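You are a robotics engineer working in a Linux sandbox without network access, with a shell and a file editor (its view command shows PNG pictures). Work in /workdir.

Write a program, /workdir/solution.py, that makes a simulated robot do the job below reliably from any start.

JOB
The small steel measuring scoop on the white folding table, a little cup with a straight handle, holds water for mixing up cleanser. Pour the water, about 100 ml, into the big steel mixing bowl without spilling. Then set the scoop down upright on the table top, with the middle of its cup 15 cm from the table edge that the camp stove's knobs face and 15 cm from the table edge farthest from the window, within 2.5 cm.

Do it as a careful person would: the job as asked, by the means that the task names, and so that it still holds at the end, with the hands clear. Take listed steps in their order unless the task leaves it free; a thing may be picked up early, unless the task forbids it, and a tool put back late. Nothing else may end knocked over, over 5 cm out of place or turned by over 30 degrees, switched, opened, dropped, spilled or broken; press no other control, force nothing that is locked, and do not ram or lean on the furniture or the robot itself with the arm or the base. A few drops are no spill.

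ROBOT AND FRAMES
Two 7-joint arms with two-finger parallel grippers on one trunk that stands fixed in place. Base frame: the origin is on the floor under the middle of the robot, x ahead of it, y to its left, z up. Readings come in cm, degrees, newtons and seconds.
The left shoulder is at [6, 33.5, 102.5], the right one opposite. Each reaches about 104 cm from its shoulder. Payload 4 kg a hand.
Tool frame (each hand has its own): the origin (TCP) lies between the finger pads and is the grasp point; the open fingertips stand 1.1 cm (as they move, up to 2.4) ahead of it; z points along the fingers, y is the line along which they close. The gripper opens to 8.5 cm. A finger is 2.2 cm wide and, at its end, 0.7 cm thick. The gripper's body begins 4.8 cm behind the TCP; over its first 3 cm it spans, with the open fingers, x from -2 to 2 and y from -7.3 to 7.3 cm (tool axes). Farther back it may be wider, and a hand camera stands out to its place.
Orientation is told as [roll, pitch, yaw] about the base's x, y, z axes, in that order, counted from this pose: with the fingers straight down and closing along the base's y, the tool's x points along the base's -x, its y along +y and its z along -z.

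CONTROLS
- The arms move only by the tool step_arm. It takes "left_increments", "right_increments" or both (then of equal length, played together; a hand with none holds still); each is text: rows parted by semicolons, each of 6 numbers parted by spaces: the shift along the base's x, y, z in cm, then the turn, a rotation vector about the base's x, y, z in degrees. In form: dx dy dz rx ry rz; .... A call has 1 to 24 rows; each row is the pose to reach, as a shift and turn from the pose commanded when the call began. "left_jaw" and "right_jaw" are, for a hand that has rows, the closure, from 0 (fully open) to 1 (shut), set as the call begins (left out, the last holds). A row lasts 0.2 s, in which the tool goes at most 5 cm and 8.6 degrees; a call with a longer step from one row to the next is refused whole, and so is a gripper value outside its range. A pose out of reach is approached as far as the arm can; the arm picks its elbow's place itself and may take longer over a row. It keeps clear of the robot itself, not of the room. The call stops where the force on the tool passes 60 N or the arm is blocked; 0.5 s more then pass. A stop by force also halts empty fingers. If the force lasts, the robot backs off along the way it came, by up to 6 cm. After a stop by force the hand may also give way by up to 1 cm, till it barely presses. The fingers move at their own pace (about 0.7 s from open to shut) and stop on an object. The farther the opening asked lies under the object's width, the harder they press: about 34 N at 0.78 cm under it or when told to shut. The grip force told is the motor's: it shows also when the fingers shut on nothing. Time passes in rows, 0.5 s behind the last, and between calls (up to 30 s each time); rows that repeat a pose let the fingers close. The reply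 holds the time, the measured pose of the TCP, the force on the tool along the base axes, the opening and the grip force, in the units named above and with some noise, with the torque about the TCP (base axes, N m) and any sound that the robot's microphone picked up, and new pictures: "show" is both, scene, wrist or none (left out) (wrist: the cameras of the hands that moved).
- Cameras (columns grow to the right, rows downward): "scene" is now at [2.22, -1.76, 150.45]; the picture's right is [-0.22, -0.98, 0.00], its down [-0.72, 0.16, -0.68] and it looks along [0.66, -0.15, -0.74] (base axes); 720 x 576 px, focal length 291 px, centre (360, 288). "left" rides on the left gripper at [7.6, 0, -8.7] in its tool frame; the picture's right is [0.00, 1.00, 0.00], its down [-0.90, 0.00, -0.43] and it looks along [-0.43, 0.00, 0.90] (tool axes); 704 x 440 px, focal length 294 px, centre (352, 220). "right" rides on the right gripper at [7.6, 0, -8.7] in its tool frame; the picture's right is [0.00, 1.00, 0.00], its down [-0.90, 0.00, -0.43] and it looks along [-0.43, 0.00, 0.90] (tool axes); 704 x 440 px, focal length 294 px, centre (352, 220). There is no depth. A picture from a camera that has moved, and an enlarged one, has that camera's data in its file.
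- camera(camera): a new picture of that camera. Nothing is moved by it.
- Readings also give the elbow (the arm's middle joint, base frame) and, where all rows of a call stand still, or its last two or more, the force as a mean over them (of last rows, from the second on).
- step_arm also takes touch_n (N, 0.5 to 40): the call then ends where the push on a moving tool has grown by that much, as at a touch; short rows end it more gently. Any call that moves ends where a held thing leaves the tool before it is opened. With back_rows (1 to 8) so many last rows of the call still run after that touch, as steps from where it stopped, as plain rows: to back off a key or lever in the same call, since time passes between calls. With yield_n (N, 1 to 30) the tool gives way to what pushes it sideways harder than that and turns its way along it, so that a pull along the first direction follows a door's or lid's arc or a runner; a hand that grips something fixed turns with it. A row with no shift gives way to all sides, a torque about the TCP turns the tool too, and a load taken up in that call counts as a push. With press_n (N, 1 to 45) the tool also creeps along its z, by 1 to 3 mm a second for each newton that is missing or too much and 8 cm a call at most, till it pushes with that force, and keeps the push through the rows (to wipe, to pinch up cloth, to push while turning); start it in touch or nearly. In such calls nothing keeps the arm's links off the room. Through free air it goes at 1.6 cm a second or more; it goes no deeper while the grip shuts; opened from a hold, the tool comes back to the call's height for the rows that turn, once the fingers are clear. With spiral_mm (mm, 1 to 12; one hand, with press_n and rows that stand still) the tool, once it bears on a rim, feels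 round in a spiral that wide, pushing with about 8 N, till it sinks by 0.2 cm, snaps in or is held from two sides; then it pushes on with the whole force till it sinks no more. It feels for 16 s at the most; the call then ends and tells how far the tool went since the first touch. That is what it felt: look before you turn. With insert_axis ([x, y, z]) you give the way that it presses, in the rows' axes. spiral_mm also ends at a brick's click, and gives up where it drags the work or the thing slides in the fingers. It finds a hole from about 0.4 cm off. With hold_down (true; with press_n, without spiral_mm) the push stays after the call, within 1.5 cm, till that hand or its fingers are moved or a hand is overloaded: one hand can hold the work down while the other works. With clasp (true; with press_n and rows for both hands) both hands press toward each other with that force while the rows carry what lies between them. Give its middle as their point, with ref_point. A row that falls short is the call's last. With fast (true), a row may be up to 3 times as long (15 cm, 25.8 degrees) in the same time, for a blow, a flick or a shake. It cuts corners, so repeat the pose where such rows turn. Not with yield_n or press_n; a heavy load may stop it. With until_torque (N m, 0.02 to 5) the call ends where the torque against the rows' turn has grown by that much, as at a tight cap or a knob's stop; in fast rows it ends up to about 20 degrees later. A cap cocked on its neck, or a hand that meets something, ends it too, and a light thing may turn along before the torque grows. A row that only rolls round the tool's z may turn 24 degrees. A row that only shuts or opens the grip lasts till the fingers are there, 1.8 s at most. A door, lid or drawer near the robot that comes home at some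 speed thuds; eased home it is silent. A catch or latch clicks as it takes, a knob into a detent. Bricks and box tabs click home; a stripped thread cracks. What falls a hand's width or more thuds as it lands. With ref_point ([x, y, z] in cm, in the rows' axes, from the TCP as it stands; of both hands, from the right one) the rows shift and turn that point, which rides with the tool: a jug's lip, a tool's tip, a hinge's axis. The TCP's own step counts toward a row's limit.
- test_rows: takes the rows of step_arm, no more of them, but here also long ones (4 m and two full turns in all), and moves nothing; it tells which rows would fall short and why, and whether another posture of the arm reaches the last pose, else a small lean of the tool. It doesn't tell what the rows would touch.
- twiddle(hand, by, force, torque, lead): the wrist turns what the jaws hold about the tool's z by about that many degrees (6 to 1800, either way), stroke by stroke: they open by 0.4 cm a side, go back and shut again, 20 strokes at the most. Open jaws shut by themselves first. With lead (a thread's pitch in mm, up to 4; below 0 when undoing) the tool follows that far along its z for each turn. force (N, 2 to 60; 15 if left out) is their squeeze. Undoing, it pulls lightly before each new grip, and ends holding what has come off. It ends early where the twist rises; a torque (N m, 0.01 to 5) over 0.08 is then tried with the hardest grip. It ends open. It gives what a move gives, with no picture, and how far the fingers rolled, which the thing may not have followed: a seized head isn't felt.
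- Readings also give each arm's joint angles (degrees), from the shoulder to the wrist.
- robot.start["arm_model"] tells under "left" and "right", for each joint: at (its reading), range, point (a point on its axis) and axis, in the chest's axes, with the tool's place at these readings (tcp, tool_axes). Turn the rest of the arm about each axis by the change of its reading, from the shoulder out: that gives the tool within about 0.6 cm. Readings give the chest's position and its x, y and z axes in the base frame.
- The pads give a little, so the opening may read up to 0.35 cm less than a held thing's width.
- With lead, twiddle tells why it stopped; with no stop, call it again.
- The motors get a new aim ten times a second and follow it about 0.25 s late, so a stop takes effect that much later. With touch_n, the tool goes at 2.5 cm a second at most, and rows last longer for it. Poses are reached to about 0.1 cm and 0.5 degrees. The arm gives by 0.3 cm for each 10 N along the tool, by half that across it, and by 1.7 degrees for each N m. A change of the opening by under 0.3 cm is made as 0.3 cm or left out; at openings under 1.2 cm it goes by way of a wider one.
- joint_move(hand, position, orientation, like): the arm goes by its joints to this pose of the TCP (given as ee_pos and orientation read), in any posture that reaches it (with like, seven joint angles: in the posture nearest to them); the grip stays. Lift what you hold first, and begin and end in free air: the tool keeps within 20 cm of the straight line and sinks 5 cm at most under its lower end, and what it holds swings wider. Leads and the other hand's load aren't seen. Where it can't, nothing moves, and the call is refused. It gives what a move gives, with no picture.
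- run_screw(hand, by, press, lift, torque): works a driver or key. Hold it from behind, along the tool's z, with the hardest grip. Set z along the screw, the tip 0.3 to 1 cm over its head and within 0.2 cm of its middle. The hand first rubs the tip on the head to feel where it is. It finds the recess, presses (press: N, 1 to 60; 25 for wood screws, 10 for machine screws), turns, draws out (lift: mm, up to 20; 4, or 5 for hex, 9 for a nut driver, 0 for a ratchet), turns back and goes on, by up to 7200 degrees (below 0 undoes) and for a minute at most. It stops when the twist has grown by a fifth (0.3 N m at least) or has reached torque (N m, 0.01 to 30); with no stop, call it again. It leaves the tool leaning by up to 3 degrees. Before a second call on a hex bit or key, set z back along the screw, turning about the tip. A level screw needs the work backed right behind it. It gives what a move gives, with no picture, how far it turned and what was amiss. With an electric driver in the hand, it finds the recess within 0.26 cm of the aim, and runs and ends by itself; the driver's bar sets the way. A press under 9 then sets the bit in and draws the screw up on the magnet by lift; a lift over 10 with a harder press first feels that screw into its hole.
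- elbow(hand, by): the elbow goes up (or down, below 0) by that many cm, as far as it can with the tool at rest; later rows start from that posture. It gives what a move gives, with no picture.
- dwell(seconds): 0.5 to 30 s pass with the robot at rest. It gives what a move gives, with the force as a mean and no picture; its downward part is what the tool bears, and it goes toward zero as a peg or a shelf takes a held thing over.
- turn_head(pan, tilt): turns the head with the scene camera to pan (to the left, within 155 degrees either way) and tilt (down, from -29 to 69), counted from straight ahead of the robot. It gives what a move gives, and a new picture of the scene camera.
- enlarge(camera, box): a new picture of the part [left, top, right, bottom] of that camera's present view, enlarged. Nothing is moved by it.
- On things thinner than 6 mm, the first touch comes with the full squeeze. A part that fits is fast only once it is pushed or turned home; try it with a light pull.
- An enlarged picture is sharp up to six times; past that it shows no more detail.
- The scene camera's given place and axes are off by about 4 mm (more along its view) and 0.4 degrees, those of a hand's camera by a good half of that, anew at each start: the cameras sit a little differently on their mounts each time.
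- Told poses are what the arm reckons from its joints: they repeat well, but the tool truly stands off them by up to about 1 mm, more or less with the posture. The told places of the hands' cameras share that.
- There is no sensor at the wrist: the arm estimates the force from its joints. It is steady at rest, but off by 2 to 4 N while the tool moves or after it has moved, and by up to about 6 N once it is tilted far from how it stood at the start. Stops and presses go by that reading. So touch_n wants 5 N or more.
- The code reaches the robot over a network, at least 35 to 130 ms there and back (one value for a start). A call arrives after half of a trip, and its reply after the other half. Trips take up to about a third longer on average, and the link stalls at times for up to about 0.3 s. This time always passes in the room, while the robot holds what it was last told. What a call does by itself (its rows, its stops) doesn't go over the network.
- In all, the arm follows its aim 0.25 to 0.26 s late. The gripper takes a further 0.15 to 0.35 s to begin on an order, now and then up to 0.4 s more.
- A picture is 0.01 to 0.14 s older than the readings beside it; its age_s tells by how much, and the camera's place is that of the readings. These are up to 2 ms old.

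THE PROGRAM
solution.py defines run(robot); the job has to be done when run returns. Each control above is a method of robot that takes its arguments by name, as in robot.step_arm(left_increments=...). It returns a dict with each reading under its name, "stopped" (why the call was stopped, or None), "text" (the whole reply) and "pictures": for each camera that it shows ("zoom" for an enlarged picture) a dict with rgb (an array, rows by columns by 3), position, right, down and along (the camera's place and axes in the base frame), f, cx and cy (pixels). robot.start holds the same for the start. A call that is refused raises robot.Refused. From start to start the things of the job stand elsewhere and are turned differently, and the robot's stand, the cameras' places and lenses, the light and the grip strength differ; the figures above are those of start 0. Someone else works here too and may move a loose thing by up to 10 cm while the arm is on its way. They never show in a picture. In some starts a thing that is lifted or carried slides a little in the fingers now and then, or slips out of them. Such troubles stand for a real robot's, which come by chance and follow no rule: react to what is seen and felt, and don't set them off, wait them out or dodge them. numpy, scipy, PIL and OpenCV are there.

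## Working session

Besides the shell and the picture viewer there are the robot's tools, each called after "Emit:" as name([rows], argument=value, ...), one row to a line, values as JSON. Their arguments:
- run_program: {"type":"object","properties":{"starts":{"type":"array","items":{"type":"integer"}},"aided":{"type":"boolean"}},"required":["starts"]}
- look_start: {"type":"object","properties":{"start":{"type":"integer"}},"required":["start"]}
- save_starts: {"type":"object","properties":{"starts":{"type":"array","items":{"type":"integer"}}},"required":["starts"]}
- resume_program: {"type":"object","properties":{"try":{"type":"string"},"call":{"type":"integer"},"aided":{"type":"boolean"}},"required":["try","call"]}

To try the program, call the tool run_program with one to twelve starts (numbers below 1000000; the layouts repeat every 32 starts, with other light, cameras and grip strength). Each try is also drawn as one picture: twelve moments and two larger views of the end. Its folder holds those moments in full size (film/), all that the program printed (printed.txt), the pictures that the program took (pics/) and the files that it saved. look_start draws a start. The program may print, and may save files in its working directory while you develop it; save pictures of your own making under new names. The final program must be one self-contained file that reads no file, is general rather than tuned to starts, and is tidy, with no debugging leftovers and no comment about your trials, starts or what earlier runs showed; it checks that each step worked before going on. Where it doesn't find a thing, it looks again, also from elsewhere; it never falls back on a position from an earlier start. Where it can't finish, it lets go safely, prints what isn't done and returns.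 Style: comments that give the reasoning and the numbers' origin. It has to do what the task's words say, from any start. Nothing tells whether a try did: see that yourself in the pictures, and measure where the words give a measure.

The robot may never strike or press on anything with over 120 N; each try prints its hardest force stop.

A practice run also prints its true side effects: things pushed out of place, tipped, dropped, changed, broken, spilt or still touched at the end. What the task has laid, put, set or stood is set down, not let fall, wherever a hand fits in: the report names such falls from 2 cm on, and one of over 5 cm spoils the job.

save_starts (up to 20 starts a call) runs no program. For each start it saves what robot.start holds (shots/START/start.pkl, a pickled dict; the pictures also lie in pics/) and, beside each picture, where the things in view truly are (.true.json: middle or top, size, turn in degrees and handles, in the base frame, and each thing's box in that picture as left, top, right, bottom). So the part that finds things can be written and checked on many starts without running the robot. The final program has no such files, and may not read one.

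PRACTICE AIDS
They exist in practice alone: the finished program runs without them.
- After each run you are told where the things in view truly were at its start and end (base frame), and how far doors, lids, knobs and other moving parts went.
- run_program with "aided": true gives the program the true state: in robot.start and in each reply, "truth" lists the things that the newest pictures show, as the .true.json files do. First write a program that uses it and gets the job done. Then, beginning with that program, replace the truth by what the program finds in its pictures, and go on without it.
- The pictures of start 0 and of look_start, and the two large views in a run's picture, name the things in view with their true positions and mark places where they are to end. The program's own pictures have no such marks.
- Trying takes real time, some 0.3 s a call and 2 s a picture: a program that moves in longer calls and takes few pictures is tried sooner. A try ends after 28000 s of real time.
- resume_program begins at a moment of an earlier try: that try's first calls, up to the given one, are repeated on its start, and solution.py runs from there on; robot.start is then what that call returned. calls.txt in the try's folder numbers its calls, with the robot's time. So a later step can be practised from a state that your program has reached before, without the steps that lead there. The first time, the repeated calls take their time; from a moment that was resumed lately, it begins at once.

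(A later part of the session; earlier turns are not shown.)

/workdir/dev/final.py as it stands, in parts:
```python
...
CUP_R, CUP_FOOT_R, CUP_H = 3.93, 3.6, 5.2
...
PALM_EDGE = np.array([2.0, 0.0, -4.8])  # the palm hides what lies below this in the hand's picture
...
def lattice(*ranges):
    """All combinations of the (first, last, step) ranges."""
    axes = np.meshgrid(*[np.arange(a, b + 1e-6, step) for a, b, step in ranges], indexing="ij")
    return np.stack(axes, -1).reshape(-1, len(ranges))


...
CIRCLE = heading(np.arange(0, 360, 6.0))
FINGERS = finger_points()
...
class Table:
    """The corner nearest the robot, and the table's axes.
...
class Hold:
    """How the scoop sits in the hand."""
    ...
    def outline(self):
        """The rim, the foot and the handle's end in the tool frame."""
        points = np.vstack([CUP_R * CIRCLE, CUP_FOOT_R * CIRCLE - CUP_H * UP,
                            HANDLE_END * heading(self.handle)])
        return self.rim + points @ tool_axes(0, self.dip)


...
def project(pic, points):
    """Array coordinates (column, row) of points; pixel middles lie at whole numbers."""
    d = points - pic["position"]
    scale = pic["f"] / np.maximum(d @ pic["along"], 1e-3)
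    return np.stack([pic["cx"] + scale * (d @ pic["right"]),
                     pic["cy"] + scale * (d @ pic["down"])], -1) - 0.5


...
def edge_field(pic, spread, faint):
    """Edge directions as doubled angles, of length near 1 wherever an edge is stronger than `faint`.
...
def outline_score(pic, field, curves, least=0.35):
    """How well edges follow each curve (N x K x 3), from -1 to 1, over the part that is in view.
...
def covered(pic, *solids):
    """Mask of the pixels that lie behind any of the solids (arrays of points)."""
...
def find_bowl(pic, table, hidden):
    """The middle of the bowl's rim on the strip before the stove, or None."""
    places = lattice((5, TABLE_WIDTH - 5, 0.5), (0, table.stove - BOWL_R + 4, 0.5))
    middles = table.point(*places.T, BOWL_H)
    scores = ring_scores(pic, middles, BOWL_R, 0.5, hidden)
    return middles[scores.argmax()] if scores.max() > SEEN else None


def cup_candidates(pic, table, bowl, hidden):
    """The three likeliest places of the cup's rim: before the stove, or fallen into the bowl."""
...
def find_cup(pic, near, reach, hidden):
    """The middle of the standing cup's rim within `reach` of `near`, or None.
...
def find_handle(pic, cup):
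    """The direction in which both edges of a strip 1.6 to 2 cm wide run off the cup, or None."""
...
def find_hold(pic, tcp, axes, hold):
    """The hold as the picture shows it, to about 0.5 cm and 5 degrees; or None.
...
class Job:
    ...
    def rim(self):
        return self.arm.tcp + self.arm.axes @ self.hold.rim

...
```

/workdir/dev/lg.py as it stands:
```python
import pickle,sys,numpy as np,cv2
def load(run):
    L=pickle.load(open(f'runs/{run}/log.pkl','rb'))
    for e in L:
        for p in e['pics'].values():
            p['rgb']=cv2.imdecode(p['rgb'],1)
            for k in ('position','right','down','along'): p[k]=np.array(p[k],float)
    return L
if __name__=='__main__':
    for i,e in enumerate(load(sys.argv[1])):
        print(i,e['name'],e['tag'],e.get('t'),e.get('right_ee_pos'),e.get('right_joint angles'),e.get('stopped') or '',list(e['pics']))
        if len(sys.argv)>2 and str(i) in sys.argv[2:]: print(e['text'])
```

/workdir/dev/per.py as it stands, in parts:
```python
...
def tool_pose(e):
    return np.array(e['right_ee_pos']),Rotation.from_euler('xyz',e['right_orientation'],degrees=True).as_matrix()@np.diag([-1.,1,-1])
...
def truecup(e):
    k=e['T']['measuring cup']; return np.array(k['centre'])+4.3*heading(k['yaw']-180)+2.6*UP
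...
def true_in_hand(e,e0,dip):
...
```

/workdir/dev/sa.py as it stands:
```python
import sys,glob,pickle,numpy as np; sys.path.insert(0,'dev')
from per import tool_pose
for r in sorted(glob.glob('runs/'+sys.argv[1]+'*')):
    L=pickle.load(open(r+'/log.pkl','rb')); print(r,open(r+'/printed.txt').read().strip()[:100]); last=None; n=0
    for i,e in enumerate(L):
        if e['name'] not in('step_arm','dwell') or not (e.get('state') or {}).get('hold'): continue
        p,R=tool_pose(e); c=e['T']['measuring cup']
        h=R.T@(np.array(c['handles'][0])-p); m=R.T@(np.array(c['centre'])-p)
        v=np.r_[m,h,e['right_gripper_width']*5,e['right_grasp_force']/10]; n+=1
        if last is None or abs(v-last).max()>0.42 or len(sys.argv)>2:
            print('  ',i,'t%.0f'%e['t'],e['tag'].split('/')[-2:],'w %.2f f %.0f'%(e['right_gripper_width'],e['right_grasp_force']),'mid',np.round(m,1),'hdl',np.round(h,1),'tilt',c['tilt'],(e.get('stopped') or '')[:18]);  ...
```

```bash
cd /workdir && python3 dev/sa.py 027
```

```text
runs/027_start4 survived
   16 t27 ['pick_up', 'tighten'] w 7.72 f 17 mid [-3.3 -1.9 -1.4] hdl [-6.4 -4.  -5.4] tilt 0 
   60 t135 ['_work', 'pour'] w 7.68 f 18 mid [-3.  -1.9 -1.4] hdl [-6.6 -4.  -4.9] tilt 106 
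   75 t163 ['stand_at', 'let_go'] w 8.53 f 0 mid [-3.  -1.9 -1.5] hdl [-6.5 -4.1 -5. ] tilt 0 
runs/027_start43 survived
   16 t27 ['pick_up', 'tighten'] w 7.81 f 19 mid [-3.3 -1.8 -1.3] hdl [-6.3 -3.8 -5.4] tilt 0 
   70 t159 ['stand_at', 'carry'] w 7.70 f 16 mid [-3.  -1.8 -1.4] hdl [-6.4 -3.9 -5. ] tilt 2 
   75 t166 ['stand_at', 'let_go'] w 8.51 f 0 mid [-3.  -1.8 -1.5] hdl [-6.4 -3.9 -5.2] tilt 0 
runs/027_start47 survived
   16 t27 ['pick_up', 'tighten'] w 7.70 f 18 mid [-3.9 -1.8 -2.1] hdl [-6.5 -3.8 -6.4] tilt 0 
   18 t30 ['pick_up', 'carry'] w 7.78 f 20 mid [-4.4 -1.9 -0.5] hdl [-7.1 -4.  -4.8] tilt 0 
   32 t64 ['_work', 'pour'] w 7.78 f 18 mid [-4.4 -1.8 -0.3] hdl [-7.2 -3.9 -4.4] tilt 35 
   33 t67 ['_work', 'pour'] w 7.70 f 18 mid [-4.3 -1.6  0.1] hdl [-7.7 -3.9 -3.5] tilt 12 
   55 t111 ['_work', 'carry'] w 7.70 f 18 mid [-4.4 -1.7  0.6] hdl [-8.  -3.9 -2.9] tilt 4 
   66 t124 ['_work', 'pour'] w 7.70 f 19 mid [-4.3 -1.8  1. ] hdl [-8.2 -3.9 -1.9] tilt 39 
   80 t155 ['stand_at', 'carry'] w 7.70 f 18 mid [-4.2 -1.8  1.4] hdl [-8.4 -3.9 -1.3] tilt 6 
   82 t159 ['_work', 'stand_at'] w 7.70 f 18 mid [-4.4 -1.7  1.1] hdl [-8.4 -3.9 -1.9] tilt 3 stopped in row 17 
   83 t160 ['stand_at', 'let_go'] w 8.53 f 0 mid [-4.3 -1.6  1.1] hdl [-8.3 -3.8 -2. ] tilt 0 
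runs/027_start50 DROPPED in cycle 0
Stopped: the arm was stopped on its way with the scoop
   16 t29 ['pick_up', 'tighten'] w 7.72 f 17 mid [-3.4 -1.8 -1.3] hdl [-6.4 -3.9 -5.4] tilt 0 
   20 t34 ['raise_scoop', 'carry'] w 7.40 f 0 mid [-5.4  1.8  7.2] hdl [-8.5  2.6  2.8] tilt 2 stopped in row 15 
   21 t35 ['carry', 'ensure'] w 7.40 f 0 mid [-7.8  2.6  6. ] hdl [-11.    3.2   1.7] tilt 0 
   22 t37 ['feel_hold', 'tighten'] w 7.08 f 0 mid [-7.8  2.5  6. ] hdl [-11.    3.2   1.6] tilt 0 
   23 t38 ['feel_hold', 'tighten'] w 6.80 f 0 mid [-7.8  2.5  6. ] hdl [-11.    3.2   1.7] tilt 0 
   24 t39 ['_work', 'let_go'] w 8.48 f 0 mid [-7.8  2.5  6. ] hdl [-11.    3.2   1.6] tilt 0 
   38 t63 ['pick_up', 'tighten'] w 7.76 f 17 mid [-3.2 -1.9 -1.4] hdl [-6.1 -4.2 -5.4] tilt 0 
   40 t66 ['pick_up', 'carry'] w 7.68 f 14 mid [-3.2 -1.9 -1.9] hdl [-6.1 -4.  -5.8] tilt 6 
   42 t70 ['raise_scoop', 'carry'] w 7.80 f 20 mid [-4.9 -1.6  2.4] hdl [-8.7 -3.9 -0.7] tilt 17 
   65 t113 ['_work', 'pour'] w 7.76 f 19 mid [-4.9 -1.7  2.7] hdl [-8.8 -3.9 -0.3] tilt 19 
   76 t138 ['stand_at', 'carry'] w 7.76 f 19 mid [-4.8 -1.6  3.1] hdl [-9.  -4.   0.5] tilt 6 
   81 t145 ['stand_at', 'let_go'] w 8.52 f 0 mid [-4.9 -1.6  3.1] hdl [-9.  -3.7  0.2] tilt 0 
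```

```bash
cd /workdir && python3 dev/an.py 027_start50 v | sed -n 36,75p | cut -c1-200; cat dev/hd.py; cat > dev/pv.py <<'E'
import sys,pickle,numpy as np,cv2
ims=[]
for a in sys.argv[2:]:
    r,idx=a.split(':'); L=pickle.load(open('runs/'+r+'/log.pkl','rb'))
    for i in map(int,idx.split(',')):
        p=list(L[i]['pics'].values())[0]; im=cv2.imdecode(p['rgb'],1)[:,:,::-1].copy()
        im=cv2.resize(im,(704,440))[40:440,102:602].copy()
        cv2.putText(im,f'{r} {i}',(5,20),0,0.7,(0,255,255),2); ims.append(im)
while len(ims)%3: ims.append(np.zeros_like(ims[0]))
cv2.imwrite(sys.argv[1],np.vstack([np.hstack(ims[k:k+3]) for k in range(0,len(ims),3)]))
E
python3 dev/pv.py dev/v_slide.png 027_start50:39,41,43 027_start47:17,19,21
```

```text
35 step_a _work/pick_up/slide_in 58.0 [45.4  7.3 81.8] w 8.48 ([43.8, 8.9, 76.6], 0, 74.0) None 
36 step_a _work/pick_up/slide_in 61.4 [47.7  7.9 76.8] w 8.48 ([43.8, 8.9, 76.6], 0, 74.0) None 
37 camera _work/pick_up/slide_in 61.4 [47.7  7.9 76.8] w 8.48 ([43.8, 8.9, 76.6], 0, 74.0) None 
38 step_a _work/pick_up/tighten 63.4 [47.6  7.9 76.7] w 7.76 ([43.8, 8.9, 76.6], 0, 74.0) ([1.3, 0.1, -2.6], 62) 
39 camera _work/pick_up/check_hold 63.4 [47.6  7.9 76.7] w 7.76 ([43.8, 8.9, 76.6], 0, 74.0) ([1.3, 0.1, -2.6], 62) 
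40 step_a _work/pick_up/carry 65.5 [47.8  8.  78.2] w 7.68 ([43.8, 8.9, 78.3], 6, 74.8) ([1.5, 0.1, -2.7], 61) 
41 camera _work/pick_up/check_hold 65.5 [47.8  8.  78.2] w 7.68 ([43.8, 8.9, 78.3], 6, 74.8) ([1.5, 0.1, -2.7], 61) 
42 step_a _work/raise_scoop/carry 70.0 [47.8  7.9 86. ] w 7.8 ([44.4, 8.6, 81.6], 17, 76.6) ([1.1, 0.1, -2.7], 61) 
43 camera _work/raise_scoop/check_hold 70.0 [47.8  7.9 86. ] w 7.8 ([44.4, 8.6, 81.6], 17, 76.6) ([1.1, 0.1, -2.7], 61) 
44 step_a _work/pour/go_over_bowl/carry 75.8 [ 75.7 -16.8  85.9] w 7.76 ([72.2, -16.0, 81.4], 17, 76.4) ([1.1, 0.1, -2.7], 61) 
45 step_a _work/pour/go_over_bowl/carry 76.6 [ 75.8 -16.9  86. ] w 7.76 ([72.4, -16.0, 81.5], 16, 76.5) ([1.1, 0.1, -2.7], 61) 
46 camera _work/pour/go_over_bowl/check_hold 76.6 [ 75.8 -16.9  86. ] w 7.76 ([72.4, -16.0, 81.5], 16, 76.5) ([1.1, 0.1, -2.7], 61) 
47 step_a _work/pour/go_over_bowl/carry 79.3 [ 70.9 -18.1  96. ] w 7.76 ([67.5, -17.3, 91.4], 16, 86.5) ([1.1, 0.1, -2.7], 61) 
48 camera _work/pour/go_over_bowl/check_hold 79.3 [ 70.9 -18.1  96. ] w 7.76 ([67.5, -17.3, 91.4], 16, 86.4) ([1.1, 0.1, -2.7], 61) 
49 step_a _work/pour/go_over_bowl/carry 83.2 [ 86.7 -23.6  85.9] w 7.76 ([83.6, -22.4, 81.2], 19, 75.7) ([1.1, 0.1, -2.7], 61) 
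50 camera _work/pour/go_over_bowl/check_hold 83.2 [ 86.7 -23.6  85.9] w 7.76 ([83.6, -22.4, 81.2], 20, 75.7) ([1.1, 0.1, -2.7], 61) 
51 test_r _work/pour/plan_pour 83.2 [ 86.7 -23.6  85.9] w 7.76 ([83.6, -22.4, 81.1], 19, 75.7) ([1.1, 0.1, -2.7], 61) 
52 test_r _work/pour/plan_pour 83.2 [ 86.7 -23.6  85.9] w 7.76 ([83.6, -22.4, 81.1], 19, 75.7) ([1.1, 0.1, -2.7], 61) 
53 test_r _work/pour/plan_pour 83.2 [ 86.7 -23.6  85.9] w 7.76 ([83.6, -22.4, 81.1], 19, 75.7) ([1.1, 0.1, -2.7], 61) 
54 test_r _work/pour/plan_pour 83.2 [ 86.7 -23.6  85.9] w 7.76 ([83.6, -22.4, 81.1], 19, 75.7) ([1.1, 0.1, -2.7], 61) 
55 test_r _work/pour/plan_pour 83.2 [ 86.7 -23.6  85.9] w 7.76 ([83.6, -22.4, 81.1], 19, 75.7) ([1.1, 0.1, -2.7], 61) 
56 test_r _work/pour/plan_pour 83.2 [ 86.7 -23.6  85.9] w 7.76 ([83.6, -22.4, 81.1], 19, 75.7) ([1.1, 0.1, -2.7], 61) 
57 step_a _work/pour 85.8 [ 85.8 -20.6  86. ] w 7.76 ([82.6, -19.3, 81.2], 19, 75.9) ([1.1, 0.1, -2.7], 61) 
58 step_a _work/pour 91.3 [ 87.5 -18.8  87.9] w 7.76 ([84.8, -13.8, 86.7], 34, 79.9) ([1.1, 0.1, -2.7], 61) 
59 step_a _work/pour 96.8 [ 88.9 -20.3  89. ] w 7.76 ([88.4, -15.0, 91.3], 69, 82.0) ([1.1, 0.1, -2.7], 61) 
60 step_a _work/pour 101.0 [ 89.1 -22.5  92.7] w 7.76 ([89.3, -18.6, 97.0], 95, 87.7) ([1.1, 0.1, -2.7], 61) 
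61 dwell _work/pour 103.1 [ 89.1 -22.5  92.7] w 7.76 ([89.3, -18.6, 97.0], 95, 87.7) ([1.1, 0.1, -2.7], 61) 
62 camera _work/pour/check_hold 103.1 [ 89.1 -22.5  92.7] w 7.76 ([89.3, -18.6, 97.0], 95, 87.7) ([1.1, 0.1, -2.7], 61) 
63 step_a _work/pour 104.5 [ 89.  -22.4  92.8] w 7.76 ([89.2, -18.6, 97.1], 95, 87.8) ([-1.0, 0.1, 0.7], 78) 
64 step_a _work/pour 110.1 [ 87.1 -18.9  87.6] w 7.76 ([84.1, -14.2, 85.9], 29, 79.8) ([-1.0, 0.1, 0.7], 78) 
65 step_a _work/pour 112.8 [ 85.8 -20.4  86. ] w 7.76 ([82.6, -19.1, 81.3], 19, 75.9) ([-1.0, 0.1, 0.7], 78) 
66 step_a _work/pour 114.4 [ 86.7 -23.7  85.8] w 7.76 ([83.6, -22.4, 81.1], 20, 75.6) ([-1.0, 0.1, 0.7], 78) 
67 camera _work/pour/check_hold 114.4 [ 86.7 -23.7  85.8] w 7.76 ([83.6, -22.4, 81.1], 20, 75.7) ([-1.0, 0.1, 0.7], 78) 
68 step_a _work/carry 120.3 [54.9  2.6 89. ] w 7.76 ([50.7, 3.2, 84.9], 9, 81.0) ([-0.9, 0.1, 0.6], 77) 
69 step_a _work/carry 122.7 [48.3  8.  89.7] w 7.76 ([43.9, 8.6, 85.8], 6, 82.3) ([-0.9, 0.1, 0.6], 77) 
70 camera _work/check_hold 122.7 [48.3  8.  89.7] w 7.76 ([43.9, 8.6, 85.8], 6, 82.3) ([-0.9, 0.1, 0.6], 77) 
71 step_a _work/pour/go_over_bowl/carry 129.1 [ 81.7 -17.1  89.6] w 7.76 ([77.3, -16.1, 85.9], 5, 82.5) ([-0.9, 0.1, 0.6], 80) 
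72 step_a _work/pour/go_over_bowl/carry 129.9 [ 81.7 -17.1  89.6] w 7.76 ([77.2, -16.1, 85.9], 5, 82.5) ([-0.9, 0.1, 0.6], 80) 
73 dwell _work/pour/go_over_bowl/carry/ensure 130.9 [ 81.7 -17.1  89.6] w 7.76 ([77.3, -16.1, 85.9], 5, 82.5) ([-0.9, 0.1, 0.6], 80) 
74 step_a give_up/set_down/carry 135.5 [56.3 14.3 89.7] w 7.76 ([52.1, 12.5, 86.0], 5, 82.7) ([-0.9, 0.1, 0.6], 80) 
# dataset of in-hand pictures with the true hold
import sys,glob,pickle; sys.path.insert(0,'dev')
import numpy as np
from lg import load
from per import tool_pose,true_in_hand,truecup
def dataset(pat='runs/00[89]*'):
    D=[]
    for r in sorted(glob.glob(pat)):
        try: L=load(r[5:])
        except FileNotFoundError: continue
        last=None; seq=None
        for e in L:
            if e.get('right_ee_pos'): last=e
            e['pose']=tool_pose(last)
            if e['tag'].endswith('check_hold') and e['pics'] and 7.5<last['right_gripper_width']<8:
                c=e['T']['measuring cup']
                if c['centre'][2]<76.75 and c['tilt']<2 and e['tag'].startswith('pick_up'):
                    e0=e; p,R=e['pose']; dip=np.degrees(np.arcsin(-R[2,2])); seq=dict(run=r[5:],dip=dip,hold=e['state']['hold'],items=[]); D.append(seq)
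                if seq is not None:
                    seq['items'].append(dict(tag=e['tag'],pic=e['pics']['right'],pose=e['pose'],true=true_in_hand(e,e0,dip),est=e['state']['hold'],width=last['right_gripper_width']))
    return D
if __name__=='__main__':
    import final as F, cv2
    from mont import mont
    D=dataset(); pickle.dump(D,open('dev/hd.pkl','wb'))
    ims=[];lab=[]
    for s in D:
        h=F.Hold(**s['hold']); out=[]
        for it in s['items']:
            h=F.find_hold(it['pic'],*it['pose'],h) or h
            err=np.array([h.rim[0],h.rim[2],h.dip])-it['true']; out.append('%.1f,%.1f,%d'%tuple(err))
            if s['run'] in('009_start6',):
                im=it['pic']['rgb'][:,:,::-1].copy(); p,R=it['pose']
                for hh,col in((h,(0,0,255)),(F.Hold(np.array([it['true'][0],h.rim[1],it['true'][1]]),it['true'][2],0),(0,255,0))):
                    for q in F.project(it['pic'],p+hh.outline()[:-1]@R.T): cv2.circle(im,tuple(np.round(q).astype(int).tolist()),1,col,-1)
                ims.append(im[60:,130:570]); lab.append(it['tag'][:14])
        print(s['run'],int(s['dip']),' | '.join(out))
    mont(ims,'dev/m1.png',4,0.9,lab)
```

View /workdir/dev/v_slide.png

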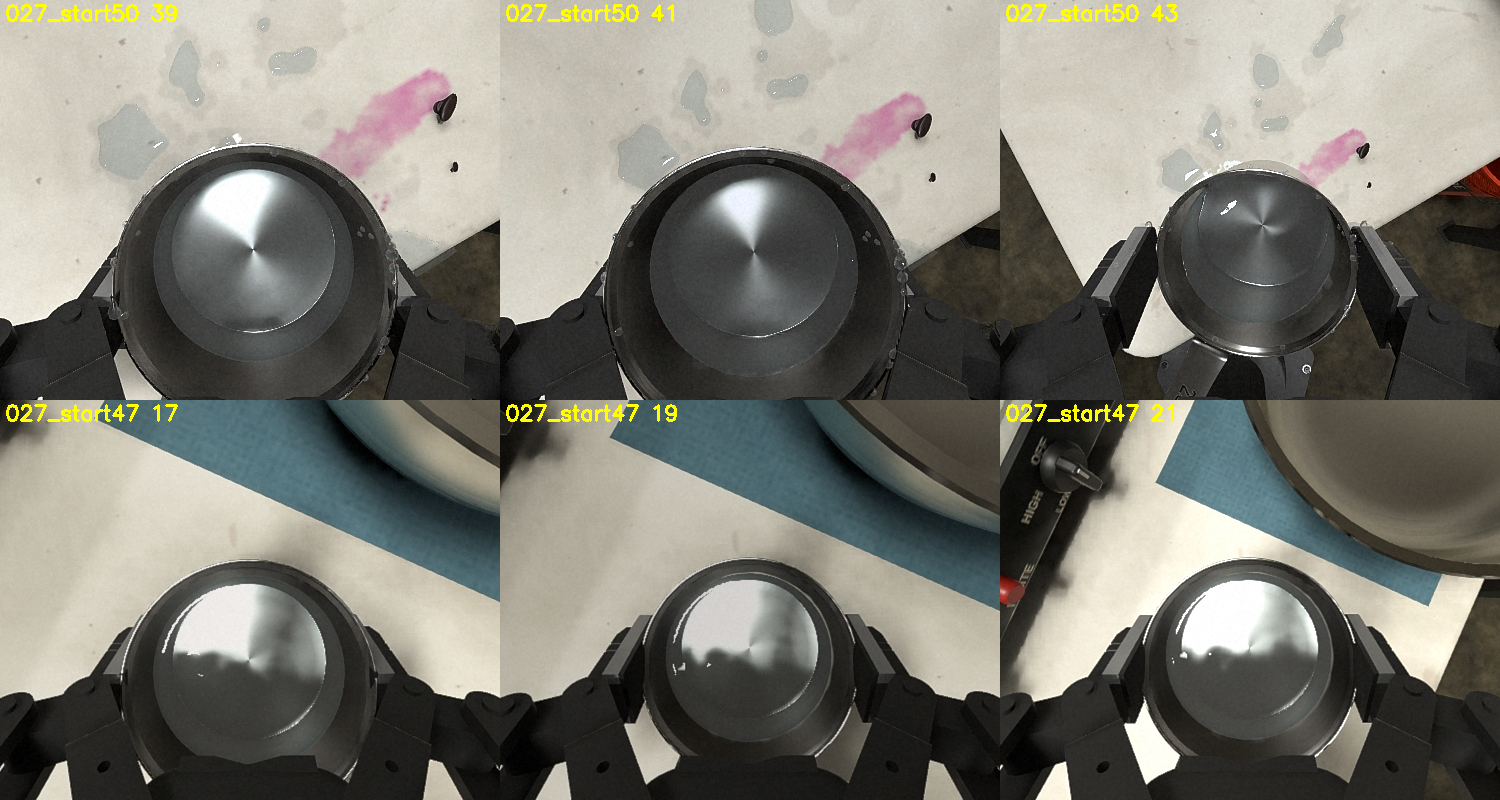

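```bash
cd /workdir && grep -n "def true_in_hand" -A14 dev/per.py; cat dev/lg.py; cat > dev/hd2.py <<'E'
# dataset of all in-hand pictures with the true hold
import sys,glob,pickle; sys.path.insert(0,'dev')
import numpy as np
from lg import load
from per import tool_pose,true_in_hand
D=[]
for r in sorted(glob.glob('runs/00[89]*')+glob.glob('runs/019*')+glob.glob('runs/02*')+glob.glob('runs/03*')):
    try: L=load(r[5:])
    except FileNotFoundError: continue
    last=None; seq=None
    for i,e in enumerate(L):
        if e.get('right_ee_pos'): last=e
        e['pose']=tool_pose(last)
        if e['tag'].endswith('check_hold') and e['pics'] and 7.4<last['right_gripper_width']<8:
            c=e['T']['measuring cup']
            if 'tighten' in L[i-1]['tag'] and 'feel' not in L[i-1]['tag'] or (r<'runs/010' and c['centre'][2]<76.75 and e['tag'].startswith('pick_up')):
                seq=None
                if c['tilt']<2:
                    e0=e; p,R=e['pose']; dip=np.degrees(np.arcsin(-R[2,2])); seq=dict(run=r[5:],dip=dip,hold=e['state']['hold'],items=[]); D.append(seq)
            if seq is not None:
                seq['items'].append(dict(i=i,tag=e['tag'],pic=e['pics']['right'],pose=e['pose'],true=true_in_hand(e,e0,dip),width=last['right_gripper_width']))
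pickle.dump(D,open('dev/hd2.pkl','wb')); print(len(D),sum(len(s['items']) for s in D))
E
python3 dev/hd2.py; nproc
```

```text
129:def true_in_hand(e,e0,dip):
130-    out=[]
131-    for q in (e0,e):
132-        p,R=q['pose']; k=q['T']['measuring cup']; out.append((R.T@(np.array(k['centre'])-p),R.T@(np.array(k['handles'][0])-p)))
133-    (c0,h0),(c1,h1)=out; p,R=e0['pose']; r0=R.T@(truecup(e0)-p)
134-    ang=wrap(np.degrees(np.arctan2(*(h1-c1)[[0,2]])-np.arctan2(*(h0-c0)[[0,2]])))
135-    r=c1+turn([0,1,0],ang)@(r0-c0)
136-    return np.array([r[0],r[2],dip+ang])
import pickle,sys,numpy as np,cv2
def load(run):
    L=pickle.load(open(f'runs/{run}/log.pkl','rb'))
    for e in L:
        for p in e['pics'].values():
            p['rgb']=cv2.imdecode(p['rgb'],1)
            for k in ('position','right','down','along'): p[k]=np.array(p[k],float)
    return L
if __name__=='__main__':
    for i,e in enumerate(load(sys.argv[1])):
        print(i,e['name'],e['tag'],e.get('t'),e.get('right_ee_pos'),e.get('right_joint angles'),e.get('stopped') or '',list(e['pics']))
        if len(sys.argv)>2 and str(i) in sys.argv[2:]: print(e['text'])
62 584
2
```

```bash
cd /workdir && cat > dev/hd3.py <<'E'
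import sys,pickle,time; sys.path.insert(0,'dev')
import numpy as np, final as F
from multiprocessing import Pool
D=pickle.load(open('dev/hd2.pkl','rb'))
def one(s):
    h=F.Hold(**s['hold']); out=[]
    for it in s['items']:
        g=F.find_hold(it['pic'],*it['pose'],h); h=g or h
        err=np.array([h.rim[0],h.rim[2],h.dip])-it['true']
        out.append((s['run'],it['i'],it['tag'].split('/')[-2][:8],g is None,err,it['true']))
    return out
if __name__=='__main__':
    t=time.time()
    with Pool(2) as p: R=sum(p.map(one,D),[])
    E=np.array([r[4] for r in R]); d=np.hypot(E[:,0],E[:,1])
    print('n',len(R),'none',sum(r[3] for r in R),'pos pct',np.round(np.percentile(d,[50,90,99,100]),2),'dip pct',np.round(np.percentile(abs(E[:,2]),[50,90,99,100]),1),'t',round(time.time()-t))
    for r,x in zip(R,d):
        if r[3] or x>0.9 or abs(r[4][2])>9: print(*r[:4],'err',np.round(r[4],1),'true',np.round(r[5],1))
E
python3 dev/hd3.py
```

```text
n 584 none 4 pos pct [0.36 0.71 1.1  3.88] dip pct [ 1.4  4.   7.5 20.5] t 83
019_start38 82 set_down False err [-0.5  0.8 -3.7] true [ 1.2 -2.9 76.7]
019_start39 30 pour False err [-0.5  0.7 -2. ] true [ 1.4 -2.1 65. ]
019_start39 35 pour False err [-0.4  1.  -2.2] true [ 1.3 -2.2 65.2]
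025_start4 46 pour False err [-0.4  0.9 -4.7] true [ 0.4 -1.7 60.7]
025_start4 69 _work False err [-0.5  0.8 -5. ] true [-0.  -1.9 82. ]
026_start4 42 go_over_ False err [-0.5  0.8 -1.3] true [ 1.1 -2.2 54.3]
026_start4 60 go_over_ False err [ 0.1  0.9 -6.2] true [ 1.1 -2.7 56.2]
027_start47 19 pick_up False err [ 0.3 -1.   2.5] true [ 0.2 -0.9 60.5]
027_start47 21 raise_sc False err [ 0.4 -1.  -1.5] true [ 0.2 -0.9 60.5]
027_start47 23 go_over_ False err [ 0.7 -1.1 -2.7] true [ 0.2 -0.9 60.7]
027_start47 70 pour False err [-0.2  1.1 -5.1] true [-0.1 -1.  82.1]
027_start47 75 pour False err [-0.   0.9 -3.3] true [-0.1 -0.9 81.3]
027_start47 81 stand_at False err [ 0.   0.9 -3.2] true [-0.3 -0.9 86.2]
027_start50 43 raise_sc True err [  1.8  -3.2 -18.8] true [-0.7  0.5 79.8]
027_start50 46 go_over_ True err [  1.8  -3.4 -17.3] true [-0.7  0.7 78.3]
027_start50 48 go_over_ True err [  1.8  -3.4 -17.4] true [-0.7  0.7 78.4]
027_start50 50 go_over_ True err [  1.9  -3.4 -20.5] true [-0.7  0.7 81.5]
```

```bash
cd /workdir && cat > dev/tmp3.py <<'E'
import sys,pickle; sys.path.insert(0,'dev')
import numpy as np, final as F, cv2
from final import *
D=pickle.load(open('dev/hd2.pkl','rb'))
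ims=[]
for run,i in (('027_start47',19),('027_start50',43),('027_start50',50),('019_start39',35),('026_start4',60),('025_start17',21)):
    s,it=[(s,it) for s in D if s['run']==run for it in s['items'] if it['i']==i][0]
    pic=it['pic']; tcp,axes=it['pose']; y=s['hold']['rim'][1]
    field=edge_field(pic,1.2,0.02); field[int(project(pic, tcp + axes @ PALM_EDGE)[1]):] = np.nan
    tries=np.array([0,0,it['true'][2]])+lattice((-2,3.6,0.07),(-3.2,2,0.1),(0,0,1))
    x,z,dip=tries.T
    c, sn, zero = np.cos(np.radians(dip)), np.sin(np.radians(dip)), np.zeros_like(dip)
    up, ahead = np.stack([c, zero, -sn], -1)[:, None], np.stack([sn, zero, c], -1)[:, None]
    circle = CIRCLE[:, :1] * ahead + CIRCLE[:, 1:2] * [0, 1, 0]
    middle = np.stack([x, zero + y, z], -1)[:, None]
    rim, floor = (outline_score(pic, field, tcp + ring @ axes.T) for ring in (middle + CUP_R * circle, middle - (CUP_H - 0.15) * up + CUP_FOOT_R * circle))
    print(run,i,'true',np.round(it['true'],2))
    print('  ',' '.join('%.1f:%.2f/%.2f'%(zz,rim[abs(z-zz)<.01].max(),floor[abs(z-zz)<.01][rim[abs(z-zz)<.01].argmax()]) for zz in np.arange(-3.2,1.5,0.2)))
    im=pic['rgb'][:,:,::-1].copy()
    for q in project(pic,tcp+Hold(np.array([it['true'][0],y,it['true'][1]]),it['true'][2],0).outline()[:-1]@axes.T): cv2.circle(im,tuple(np.round(q).astype(int).tolist()),1,(0,255,0),-1)
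    ims.append(cv2.resize(im[120:440,170:530],None,fx=1.5,fy=1.5))
cv2.imwrite('dev/v_h.png',np.vstack([np.hstack(ims[:3]),np.hstack(ims[3:])]))
E
python3 dev/tmp3.py
```

```text
027_start47 19 true [ 0.24 -0.87 60.47]
   -3.2:0.46/0.20 -3.0:0.53/0.23 -2.8:0.58/0.22 -2.6:0.57/0.27 -2.4:0.60/0.27 -2.2:0.65/0.45 -2.0:0.68/0.27 -1.8:0.68/0.27 -1.6:0.61/0.44 -1.4:0.69/0.47 -1.2:0.63/0.53 -1.0:0.59/0.63 -0.8:0.63/0.68 -0.6:0.76/0.68 -0.4:0.86/0.67 -0.2:0.90/0.63 0.0:0.83/0.50 0.2:0.77/0.47 0.4:0.66/0.47 0.6:0.60/0.19 0.8:0.58/0.17 1.0:0.54/0.15 1.2:0.50/0.10 1.4:0.62/0.43
027_start50 43 true [-0.66  0.5  79.76]
   -3.2:0.37/0.15 -3.0:0.42/0.17 -2.8:0.50/0.35 -2.6:0.48/0.30 -2.4:0.37/0.29 -2.2:0.39/0.19 -2.0:0.42/0.27 -1.8:0.39/0.30 -1.6:0.37/0.30 -1.4:0.42/0.30 -1.2:0.39/0.27 -1.0:0.36/0.24 -0.8:0.37/0.22 -0.6:0.51/0.23 -0.4:0.60/0.20 -0.2:0.70/0.15 0.0:0.80/0.17 0.2:0.81/0.16 0.4:0.73/0.20 0.6:0.62/0.16 0.8:0.49/0.15 1.0:0.46/0.16 1.2:0.44/0.15 1.4:0.38/0.09
027_start50 50 true [-0.72  0.67 81.53]
   -3.2:0.32/0.11 -3.0:0.44/0.10 -2.8:0.43/0.09 -2.6:0.41/0.20 -2.4:0.34/0.20 -2.2:0.37/0.16 -2.0:0.43/0.12 -1.8:0.41/0.13 -1.6:0.39/0.18 -1.4:0.36/0.20 -1.2:0.32/0.14 -1.0:0.31/0.20 -0.8:0.33/0.19 -0.6:0.35/0.19 -0.4:0.50/0.18 -0.2:0.56/0.13 0.0:0.73/0.14 0.2:0.73/0.17 0.4:0.72/0.16 0.6:0.65/0.21 0.8:0.57/0.17 1.0:0.55/0.17 1.2:0.48/0.17 1.4:0.39/0.18
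019_start39 35 true [ 1.32 -2.18 65.19]
   -3.2:0.46/0.11 -3.0:0.40/0.12 -2.8:0.44/0.16 -2.6:0.50/0.25 -2.4:0.62/0.32 -2.2:0.65/0.43 -2.0:0.65/0.52 -1.8:0.79/0.53 -1.6:0.76/0.53 -1.4:0.73/0.44 -1.2:0.78/0.46 -1.0:0.70/0.51 -0.8:0.57/0.44 -0.6:0.51/0.40 -0.4:0.45/0.35 -0.2:0.41/0.22 0.0:0.37/0.24 0.2:0.35/0.31 0.4:0.32/0.39 0.6:0.37/0.02 0.8:0.37/-0.00 1.0:0.32/-0.04 1.2:0.26/-0.07 1.4:0.26/0.31
026_start4 60 true [ 1.13 -2.7  56.18]
   -3.2:0.50/0.31 -3.0:0.60/0.37 -2.8:0.55/0.42 -2.6:0.59/0.47 -2.4:0.71/0.44 -2.2:0.71/0.48 -2.0:0.82/0.38 -1.8:0.81/0.38 -1.6:0.75/0.38 -1.4:0.66/0.36 -1.2:0.58/0.38 -1.0:0.50/0.35 -0.8:0.46/0.32 -0.6:0.39/0.31 -0.4:0.36/0.24 -0.2:0.32/0.23 0.0:0.31/0.22 0.2:0.29/0.05 0.4:0.30/0.07 0.6:0.32/0.17 0.8:0.39/0.14 1.0:0.40/0.11 1.2:0.38/0.09 1.4:0.34/0.10
025_start17 21 true [-1.49  0.07 57.62]
   -3.2:0.70/0.65 -3.0:0.59/0.75 -2.8:0.60/0.78 -2.6:0.56/0.68 -2.4:0.52/0.54 -2.2:0.41/0.47 -2.0:0.45/0.31 -1.8:0.47/0.43 -1.6:0.50/0.48 -1.4:0.51/0.66 -1.2:0.61/0.88 -1.0:0.67/0.89 -0.8:0.65/0.83 -0.6:0.79/0.80 -0.4:0.87/0.73 -0.2:0.90/0.62 0.0:0.87/0.58 0.2:0.85/0.58 0.4:0.80/0.56 0.6:0.72/0.52 0.8:0.66/0.51 1.0:0.59/0.44 1.2:0.58/0.39 1.4:0.57/0.35
```

View /workdir/dev/v_h.png

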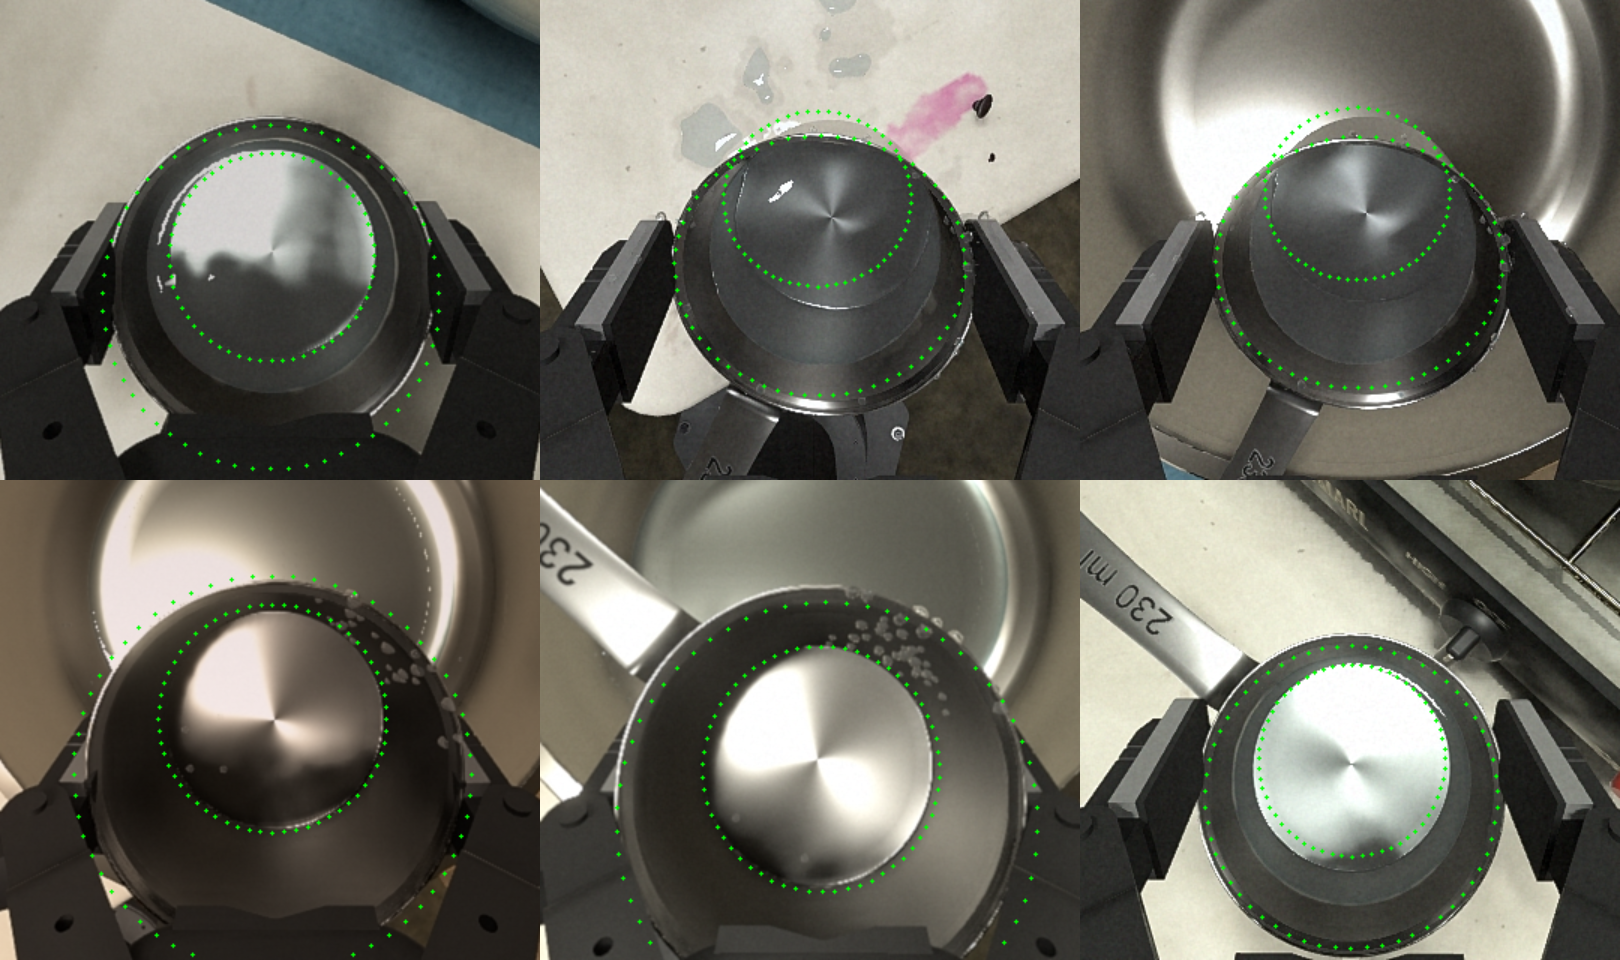

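```bash
cd /workdir && cat > dev/hd4.py <<'E'
import sys,pickle,time,itertools; sys.path.insert(0,'dev')
import numpy as np
from final import *
from multiprocessing import Pool
D=pickle.load(open('dev/hd2.pkl','rb'))
S=[]
for k,s in enumerate(D):
    t0=s['items'][0]['true']
    for j,it in enumerate(s['items']):
        mv=np.hypot(*(it['true']-t0)[:2])>0.9
        if mv and j%2==0 or (j+k)%5==0 or (s['run'],it['i']) in(('027_start47',19),('027_start50',43),('025_start17',21)): S.append((s,it,mv))
def fh(pic,tcp,axes,hold,faint,fw,pw,dw,sp):
    best = np.array([0, 0, hold.dip])
    for spread, ranges in ((sp, [(-2, 3.6, 0.15), (-3.4, 2, 0.2), (-25, 25, 5)]),(1.2, [(-0.3, 0.3, 0.05), (-0.4, 0.4, 0.1), (-5, 5, 1)])):
        field = edge_field(pic, spread, faint)
        field[int(project(pic, tcp + axes @ PALM_EDGE)[1]):] = np.nan
        tries = best + lattice(*ranges)
        x, z, dip = tries.T
        c, s, zero = np.cos(np.radians(dip)), np.sin(np.radians(dip)), np.zeros_like(dip)
        up, ahead = np.stack([c, zero, -s], -1)[:, None], np.stack([s, zero, c], -1)[:, None]
        circle = CIRCLE[:, :1] * ahead + CIRCLE[:, 1:2] * [0, 1, 0]
        middle = np.stack([x, zero + hold.rim[1], z], -1)[:, None]
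        rim, floor = (outline_score(pic, field, tcp + ring @ axes.T) for ring in
                      (middle + CUP_R * circle, middle - (CUP_H - 0.15) * up + CUP_FOOT_R * circle))
        slide = np.hypot(x - hold.rim[0], z - hold.rim[2])
        i = (rim + fw*floor - pw * np.minimum(slide, 2) - dw * abs(dip - hold.dip)).argmax()
        best = tries[i]
    return best,rim[i]
def one(a):
    k,P=a; s,it,mv=S[k]; h=Hold(**s['hold'])
    b,sc=fh(it['pic'],*it['pose'],h,*P); return np.r_[b-it['true'],sc,mv]
if __name__=='__main__':
    print(len(S),sum(x[2] for x in S))
    with Pool(2) as p:
      for P in eval(sys.argv[1]):
        E=np.array(p.map(one,[(k,P) for k in range(len(S))])); d=np.hypot(E[:,0],E[:,1]); mv=E[:,4]>0
        print(P,'still',np.round(np.percentile(d[~mv],[50,90,100]),2),np.round(np.percentile(abs(E[~mv,2]),[50,90,100])),'moved',np.round(np.percentile(d[mv],[50,90,100]),2),np.round(np.percentile(abs(E[mv,2]),[50,90,100])),'score',np.round(np.percentile(E[:,3],[0,5,50]),2),flush=True)
E
python3 dev/hd4.py "[(0.02,1,0.1,0.005,2.5),(0.02,0.5,0.03,0.003,2.5),(0.05,0.5,0.03,0.003,2.5),(0.1,0.5,0.03,0.003,2.5),(0.05,0.5,0.0,0.002,2.5),(0.05,0.3,0.03,0.002,2.5),(0.05,0.5,0.03,0.002,1.5),(0.02,0.5,0.03,0.002,1.5),(0.1,0.3,0.0,0.001,2.0)]"
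```

```text
138 30
(0.02, 1, 0.1, 0.005, 2.5) still [0.32 0.62 1.27] [ 1.  4. 25.] moved [0.62 1.29 3.74] [ 3.  8. 32.] score [0.54 0.68 0.85]
(0.02, 0.5, 0.03, 0.003, 2.5) still [0.34 0.71 1.27] [ 1.  4. 25.] moved [0.53 1.05 3.38] [ 3.  8. 32.] score [0.56 0.71 0.86]
(0.05, 0.5, 0.03, 0.003, 2.5) still [0.28 0.66 1.27] [ 1.  3. 25.] moved [0.57 1.06 1.64] [ 4. 15. 32.] score [0.56 0.61 0.79]
(0.1, 0.5, 0.03, 0.003, 2.5) still [0.27 0.65 1.27] [ 1.  3. 25.] moved [0.58 1.27 1.64] [ 4. 17. 31.] score [0.41 0.45 0.63]
(0.05, 0.5, 0.0, 0.002, 2.5) still [0.29 0.66 1.27] [ 1.  3. 25.] moved [0.58 1.06 1.64] [ 4. 15. 32.] score [0.56 0.61 0.79]
(0.05, 0.3, 0.03, 0.002, 2.5) still [0.28 0.65 1.27] [ 1.  3. 25.] moved [0.55 1.06 1.64] [ 4. 15. 32.] score [0.56 0.61 0.79]
(0.05, 0.5, 0.03, 0.002, 1.5) still [0.28 0.65 1.27] [ 1.  3. 25.] moved [0.57 1.06 1.64] [ 4. 12. 32.] score [0.56 0.61 0.79]
(0.02, 0.5, 0.03, 0.002, 1.5) still [0.34 0.69 1.14] [ 1.  4. 65.] moved [0.52 0.94 1.66] [ 3.  8. 32.] score [0.66 0.71 0.87]
(0.1, 0.3, 0.0, 0.001, 2.0) still [0.3  0.65 1.49] [ 1.  4. 64.] moved [0.56 0.92 1.16] [ 3.  9. 31.] score [0.42 0.45 0.64]
```

```bash
cd /workdir && cat > dev/hd5.py <<'E'
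import sys; sys.path.insert(0,'dev')
from hd4 import *
if __name__=='__main__':
  with Pool(2) as p:
    for P in eval(sys.argv[1]):
        E=np.array(p.map(one,[(k,P) for k in range(len(S))])); d=np.hypot(E[:,0],E[:,1]); print(P,np.round(np.percentile(E[:,3],[0,5,50]),2))
        for (s,it,mv),e,x in zip(S,E,d):
            if x>0.95 or abs(e[2])>9: print('  ',s['run'],it['i'],'prior',np.round(s['hold']['rim'],1),int(s['hold']['dip']),'true',np.round(it['true'],1),'err',np.round(e[:4],2))
E
python3 dev/hd5.py "[(0.035,0.5,0.02,0.002,1.5),(0.035,0.3,0.02,0.002,2.0)]"
```

```text
(0.035, 0.5, 0.02, 0.002, 1.5) [0.62 0.66 0.83]
   025_start4 71 prior [ 0.3  0.1 -1.5] 54 true [-0.  -1.8 81.4] err [  0.25  -0.88 -13.36   0.76]
   025_start50 63 prior [ 0.7  0.1 -2.1] 55 true [ 0.1 -2.1 92. ] err [  0.32  -1.23 -24.95   0.64]
   025_start50 65 prior [ 0.7  0.1 -2.1] 55 true [-0.  -2.1 94.5] err [  0.4   -1.59 -29.48   0.67]
   025_start50 75 prior [ 0.7  0.1 -2.1] 55 true [-0.  -2.1 94.7] err [  0.24  -1.01 -31.65   0.68]
   027_start47 70 prior [ 0.9 -0.1 -2.1] 60 true [-0.1 -1.  82.1] err [-0.25  1.13 -4.08  0.77]
   027_start50 75 prior [ 1.3  0.1 -2.6] 62 true [-0.8  0.8 83.5] err [ -0.25   0.02 -11.46   0.81]
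(0.035, 0.3, 0.02, 0.002, 2.0) [0.61 0.66 0.83]
   025_start4 71 prior [ 0.3  0.1 -1.5] 54 true [-0.  -1.8 81.4] err [  0.25  -0.88 -13.36   0.76]
   025_start50 63 prior [ 0.7  0.1 -2.1] 55 true [ 0.1 -2.1 92. ] err [  0.27  -1.23 -26.95   0.65]
   025_start50 65 prior [ 0.7  0.1 -2.1] 55 true [-0.  -2.1 94.5] err [  0.4   -1.59 -29.48   0.67]
   025_start50 75 prior [ 0.7  0.1 -2.1] 55 true [-0.  -2.1 94.7] err [  0.24  -1.01 -31.65   0.68]
   027_start47 49 prior [ 0.9 -0.1 -2.1] 60 true [ 0.1 -1.  72.5] err [-0.26  0.97 -1.51  0.82]
   027_start47 70 prior [ 0.9 -0.1 -2.1] 60 true [-0.1 -1.  82.1] err [-0.25  1.13 -4.08  0.77]
   027_start50 70 prior [ 1.3  0.1 -2.6] 62 true [-0.8  0.7 83.7] err [ -0.28  -0.02 -14.7    0.72]
   027_start50 75 prior [ 1.3  0.1 -2.6] 62 true [-0.8  0.8 83.5] err [ -0.25   0.02 -10.46   0.82]
```

```bash
cd /workdir && cat > dev/tmp4.py <<'E'
import sys,pickle; sys.path.insert(0,'dev')
import numpy as np, cv2
from final import *
from lg import load
from per import tool_pose,truecup
L=load('021_start50'); ims=[]; last=None
for i,e in enumerate(L):
    if e.get('right_ee_pos'): last=e
    if i in(41,46,51):
        pic=e['pics']['right']; T=Table(**e['state']['table']); p,R=tool_pose(last)
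        hid=covered(pic,*[p+FINGERS[FINGERS[:,1]*s>0]@R.T for s in(1,-1)])
        bowl=find_bowl(pic,T,hid); print(i,'bowl',bowl,'true cup',truecup(e),[np.round(c,1) for c in cup_candidates(pic,T,bowl,hid)])
        for k in(1,2,3):
            z=L[i+k]['pics']['zoom']; near=list(cup_candidates(pic,T,bowl,hid))[k-1]
            hz=covered(z,*[p+FINGERS[FINGERS[:,1]*s>0]@R.T for s in(1,-1)])
            c=find_cup(z,near,3.5,hz); print('   ',c,c is not None and find_handle(z,c))
            if k==1: ims.append(z['rgb'][:,:,::-1])
cv2.imwrite('dev/v_b.png',np.hstack([cv2.resize(i,(640,400)) for i in ims]))
E
python3 dev/tmp4.py
```

```text
41 bowl [ 81.43008373 -15.99596583  81.7       ] true cup [ 76.22122692 -13.72747658  79.6       ] [array([113.3, -24.4,  79.2]), array([ 76.3, -14.1,  79.6]), array([106.2, -22. ,  79.2])]
    [113.30510028 -24.36820136  79.2       ] None
    [ 76.37431132 -14.03201791  79.6       ] None
    None False
46 bowl [ 81.07589094 -15.643053    81.7       ] true cup [ 76.22122692 -13.72747658  79.6       ] [array([ 76.3, -14.1,  79.6]), array([102.8, -19. ,  79.2]), array([41.8, 12.9, 79.2])]
    [ 76.58625869 -14.12773568  79.6       ] None
    None False
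    None False
51 bowl [ 81.43008373 -15.99596583  81.7       ] true cup [ 76.22122692 -13.72747658  79.6       ] [array([ 76.3, -13.7,  79.6]), array([111.8, -23.7,  79.2]), array([107.8, -22.8,  79.2])]
    [ 76.20712713 -13.93445399  79.6       ] None
    None False
    None False
```

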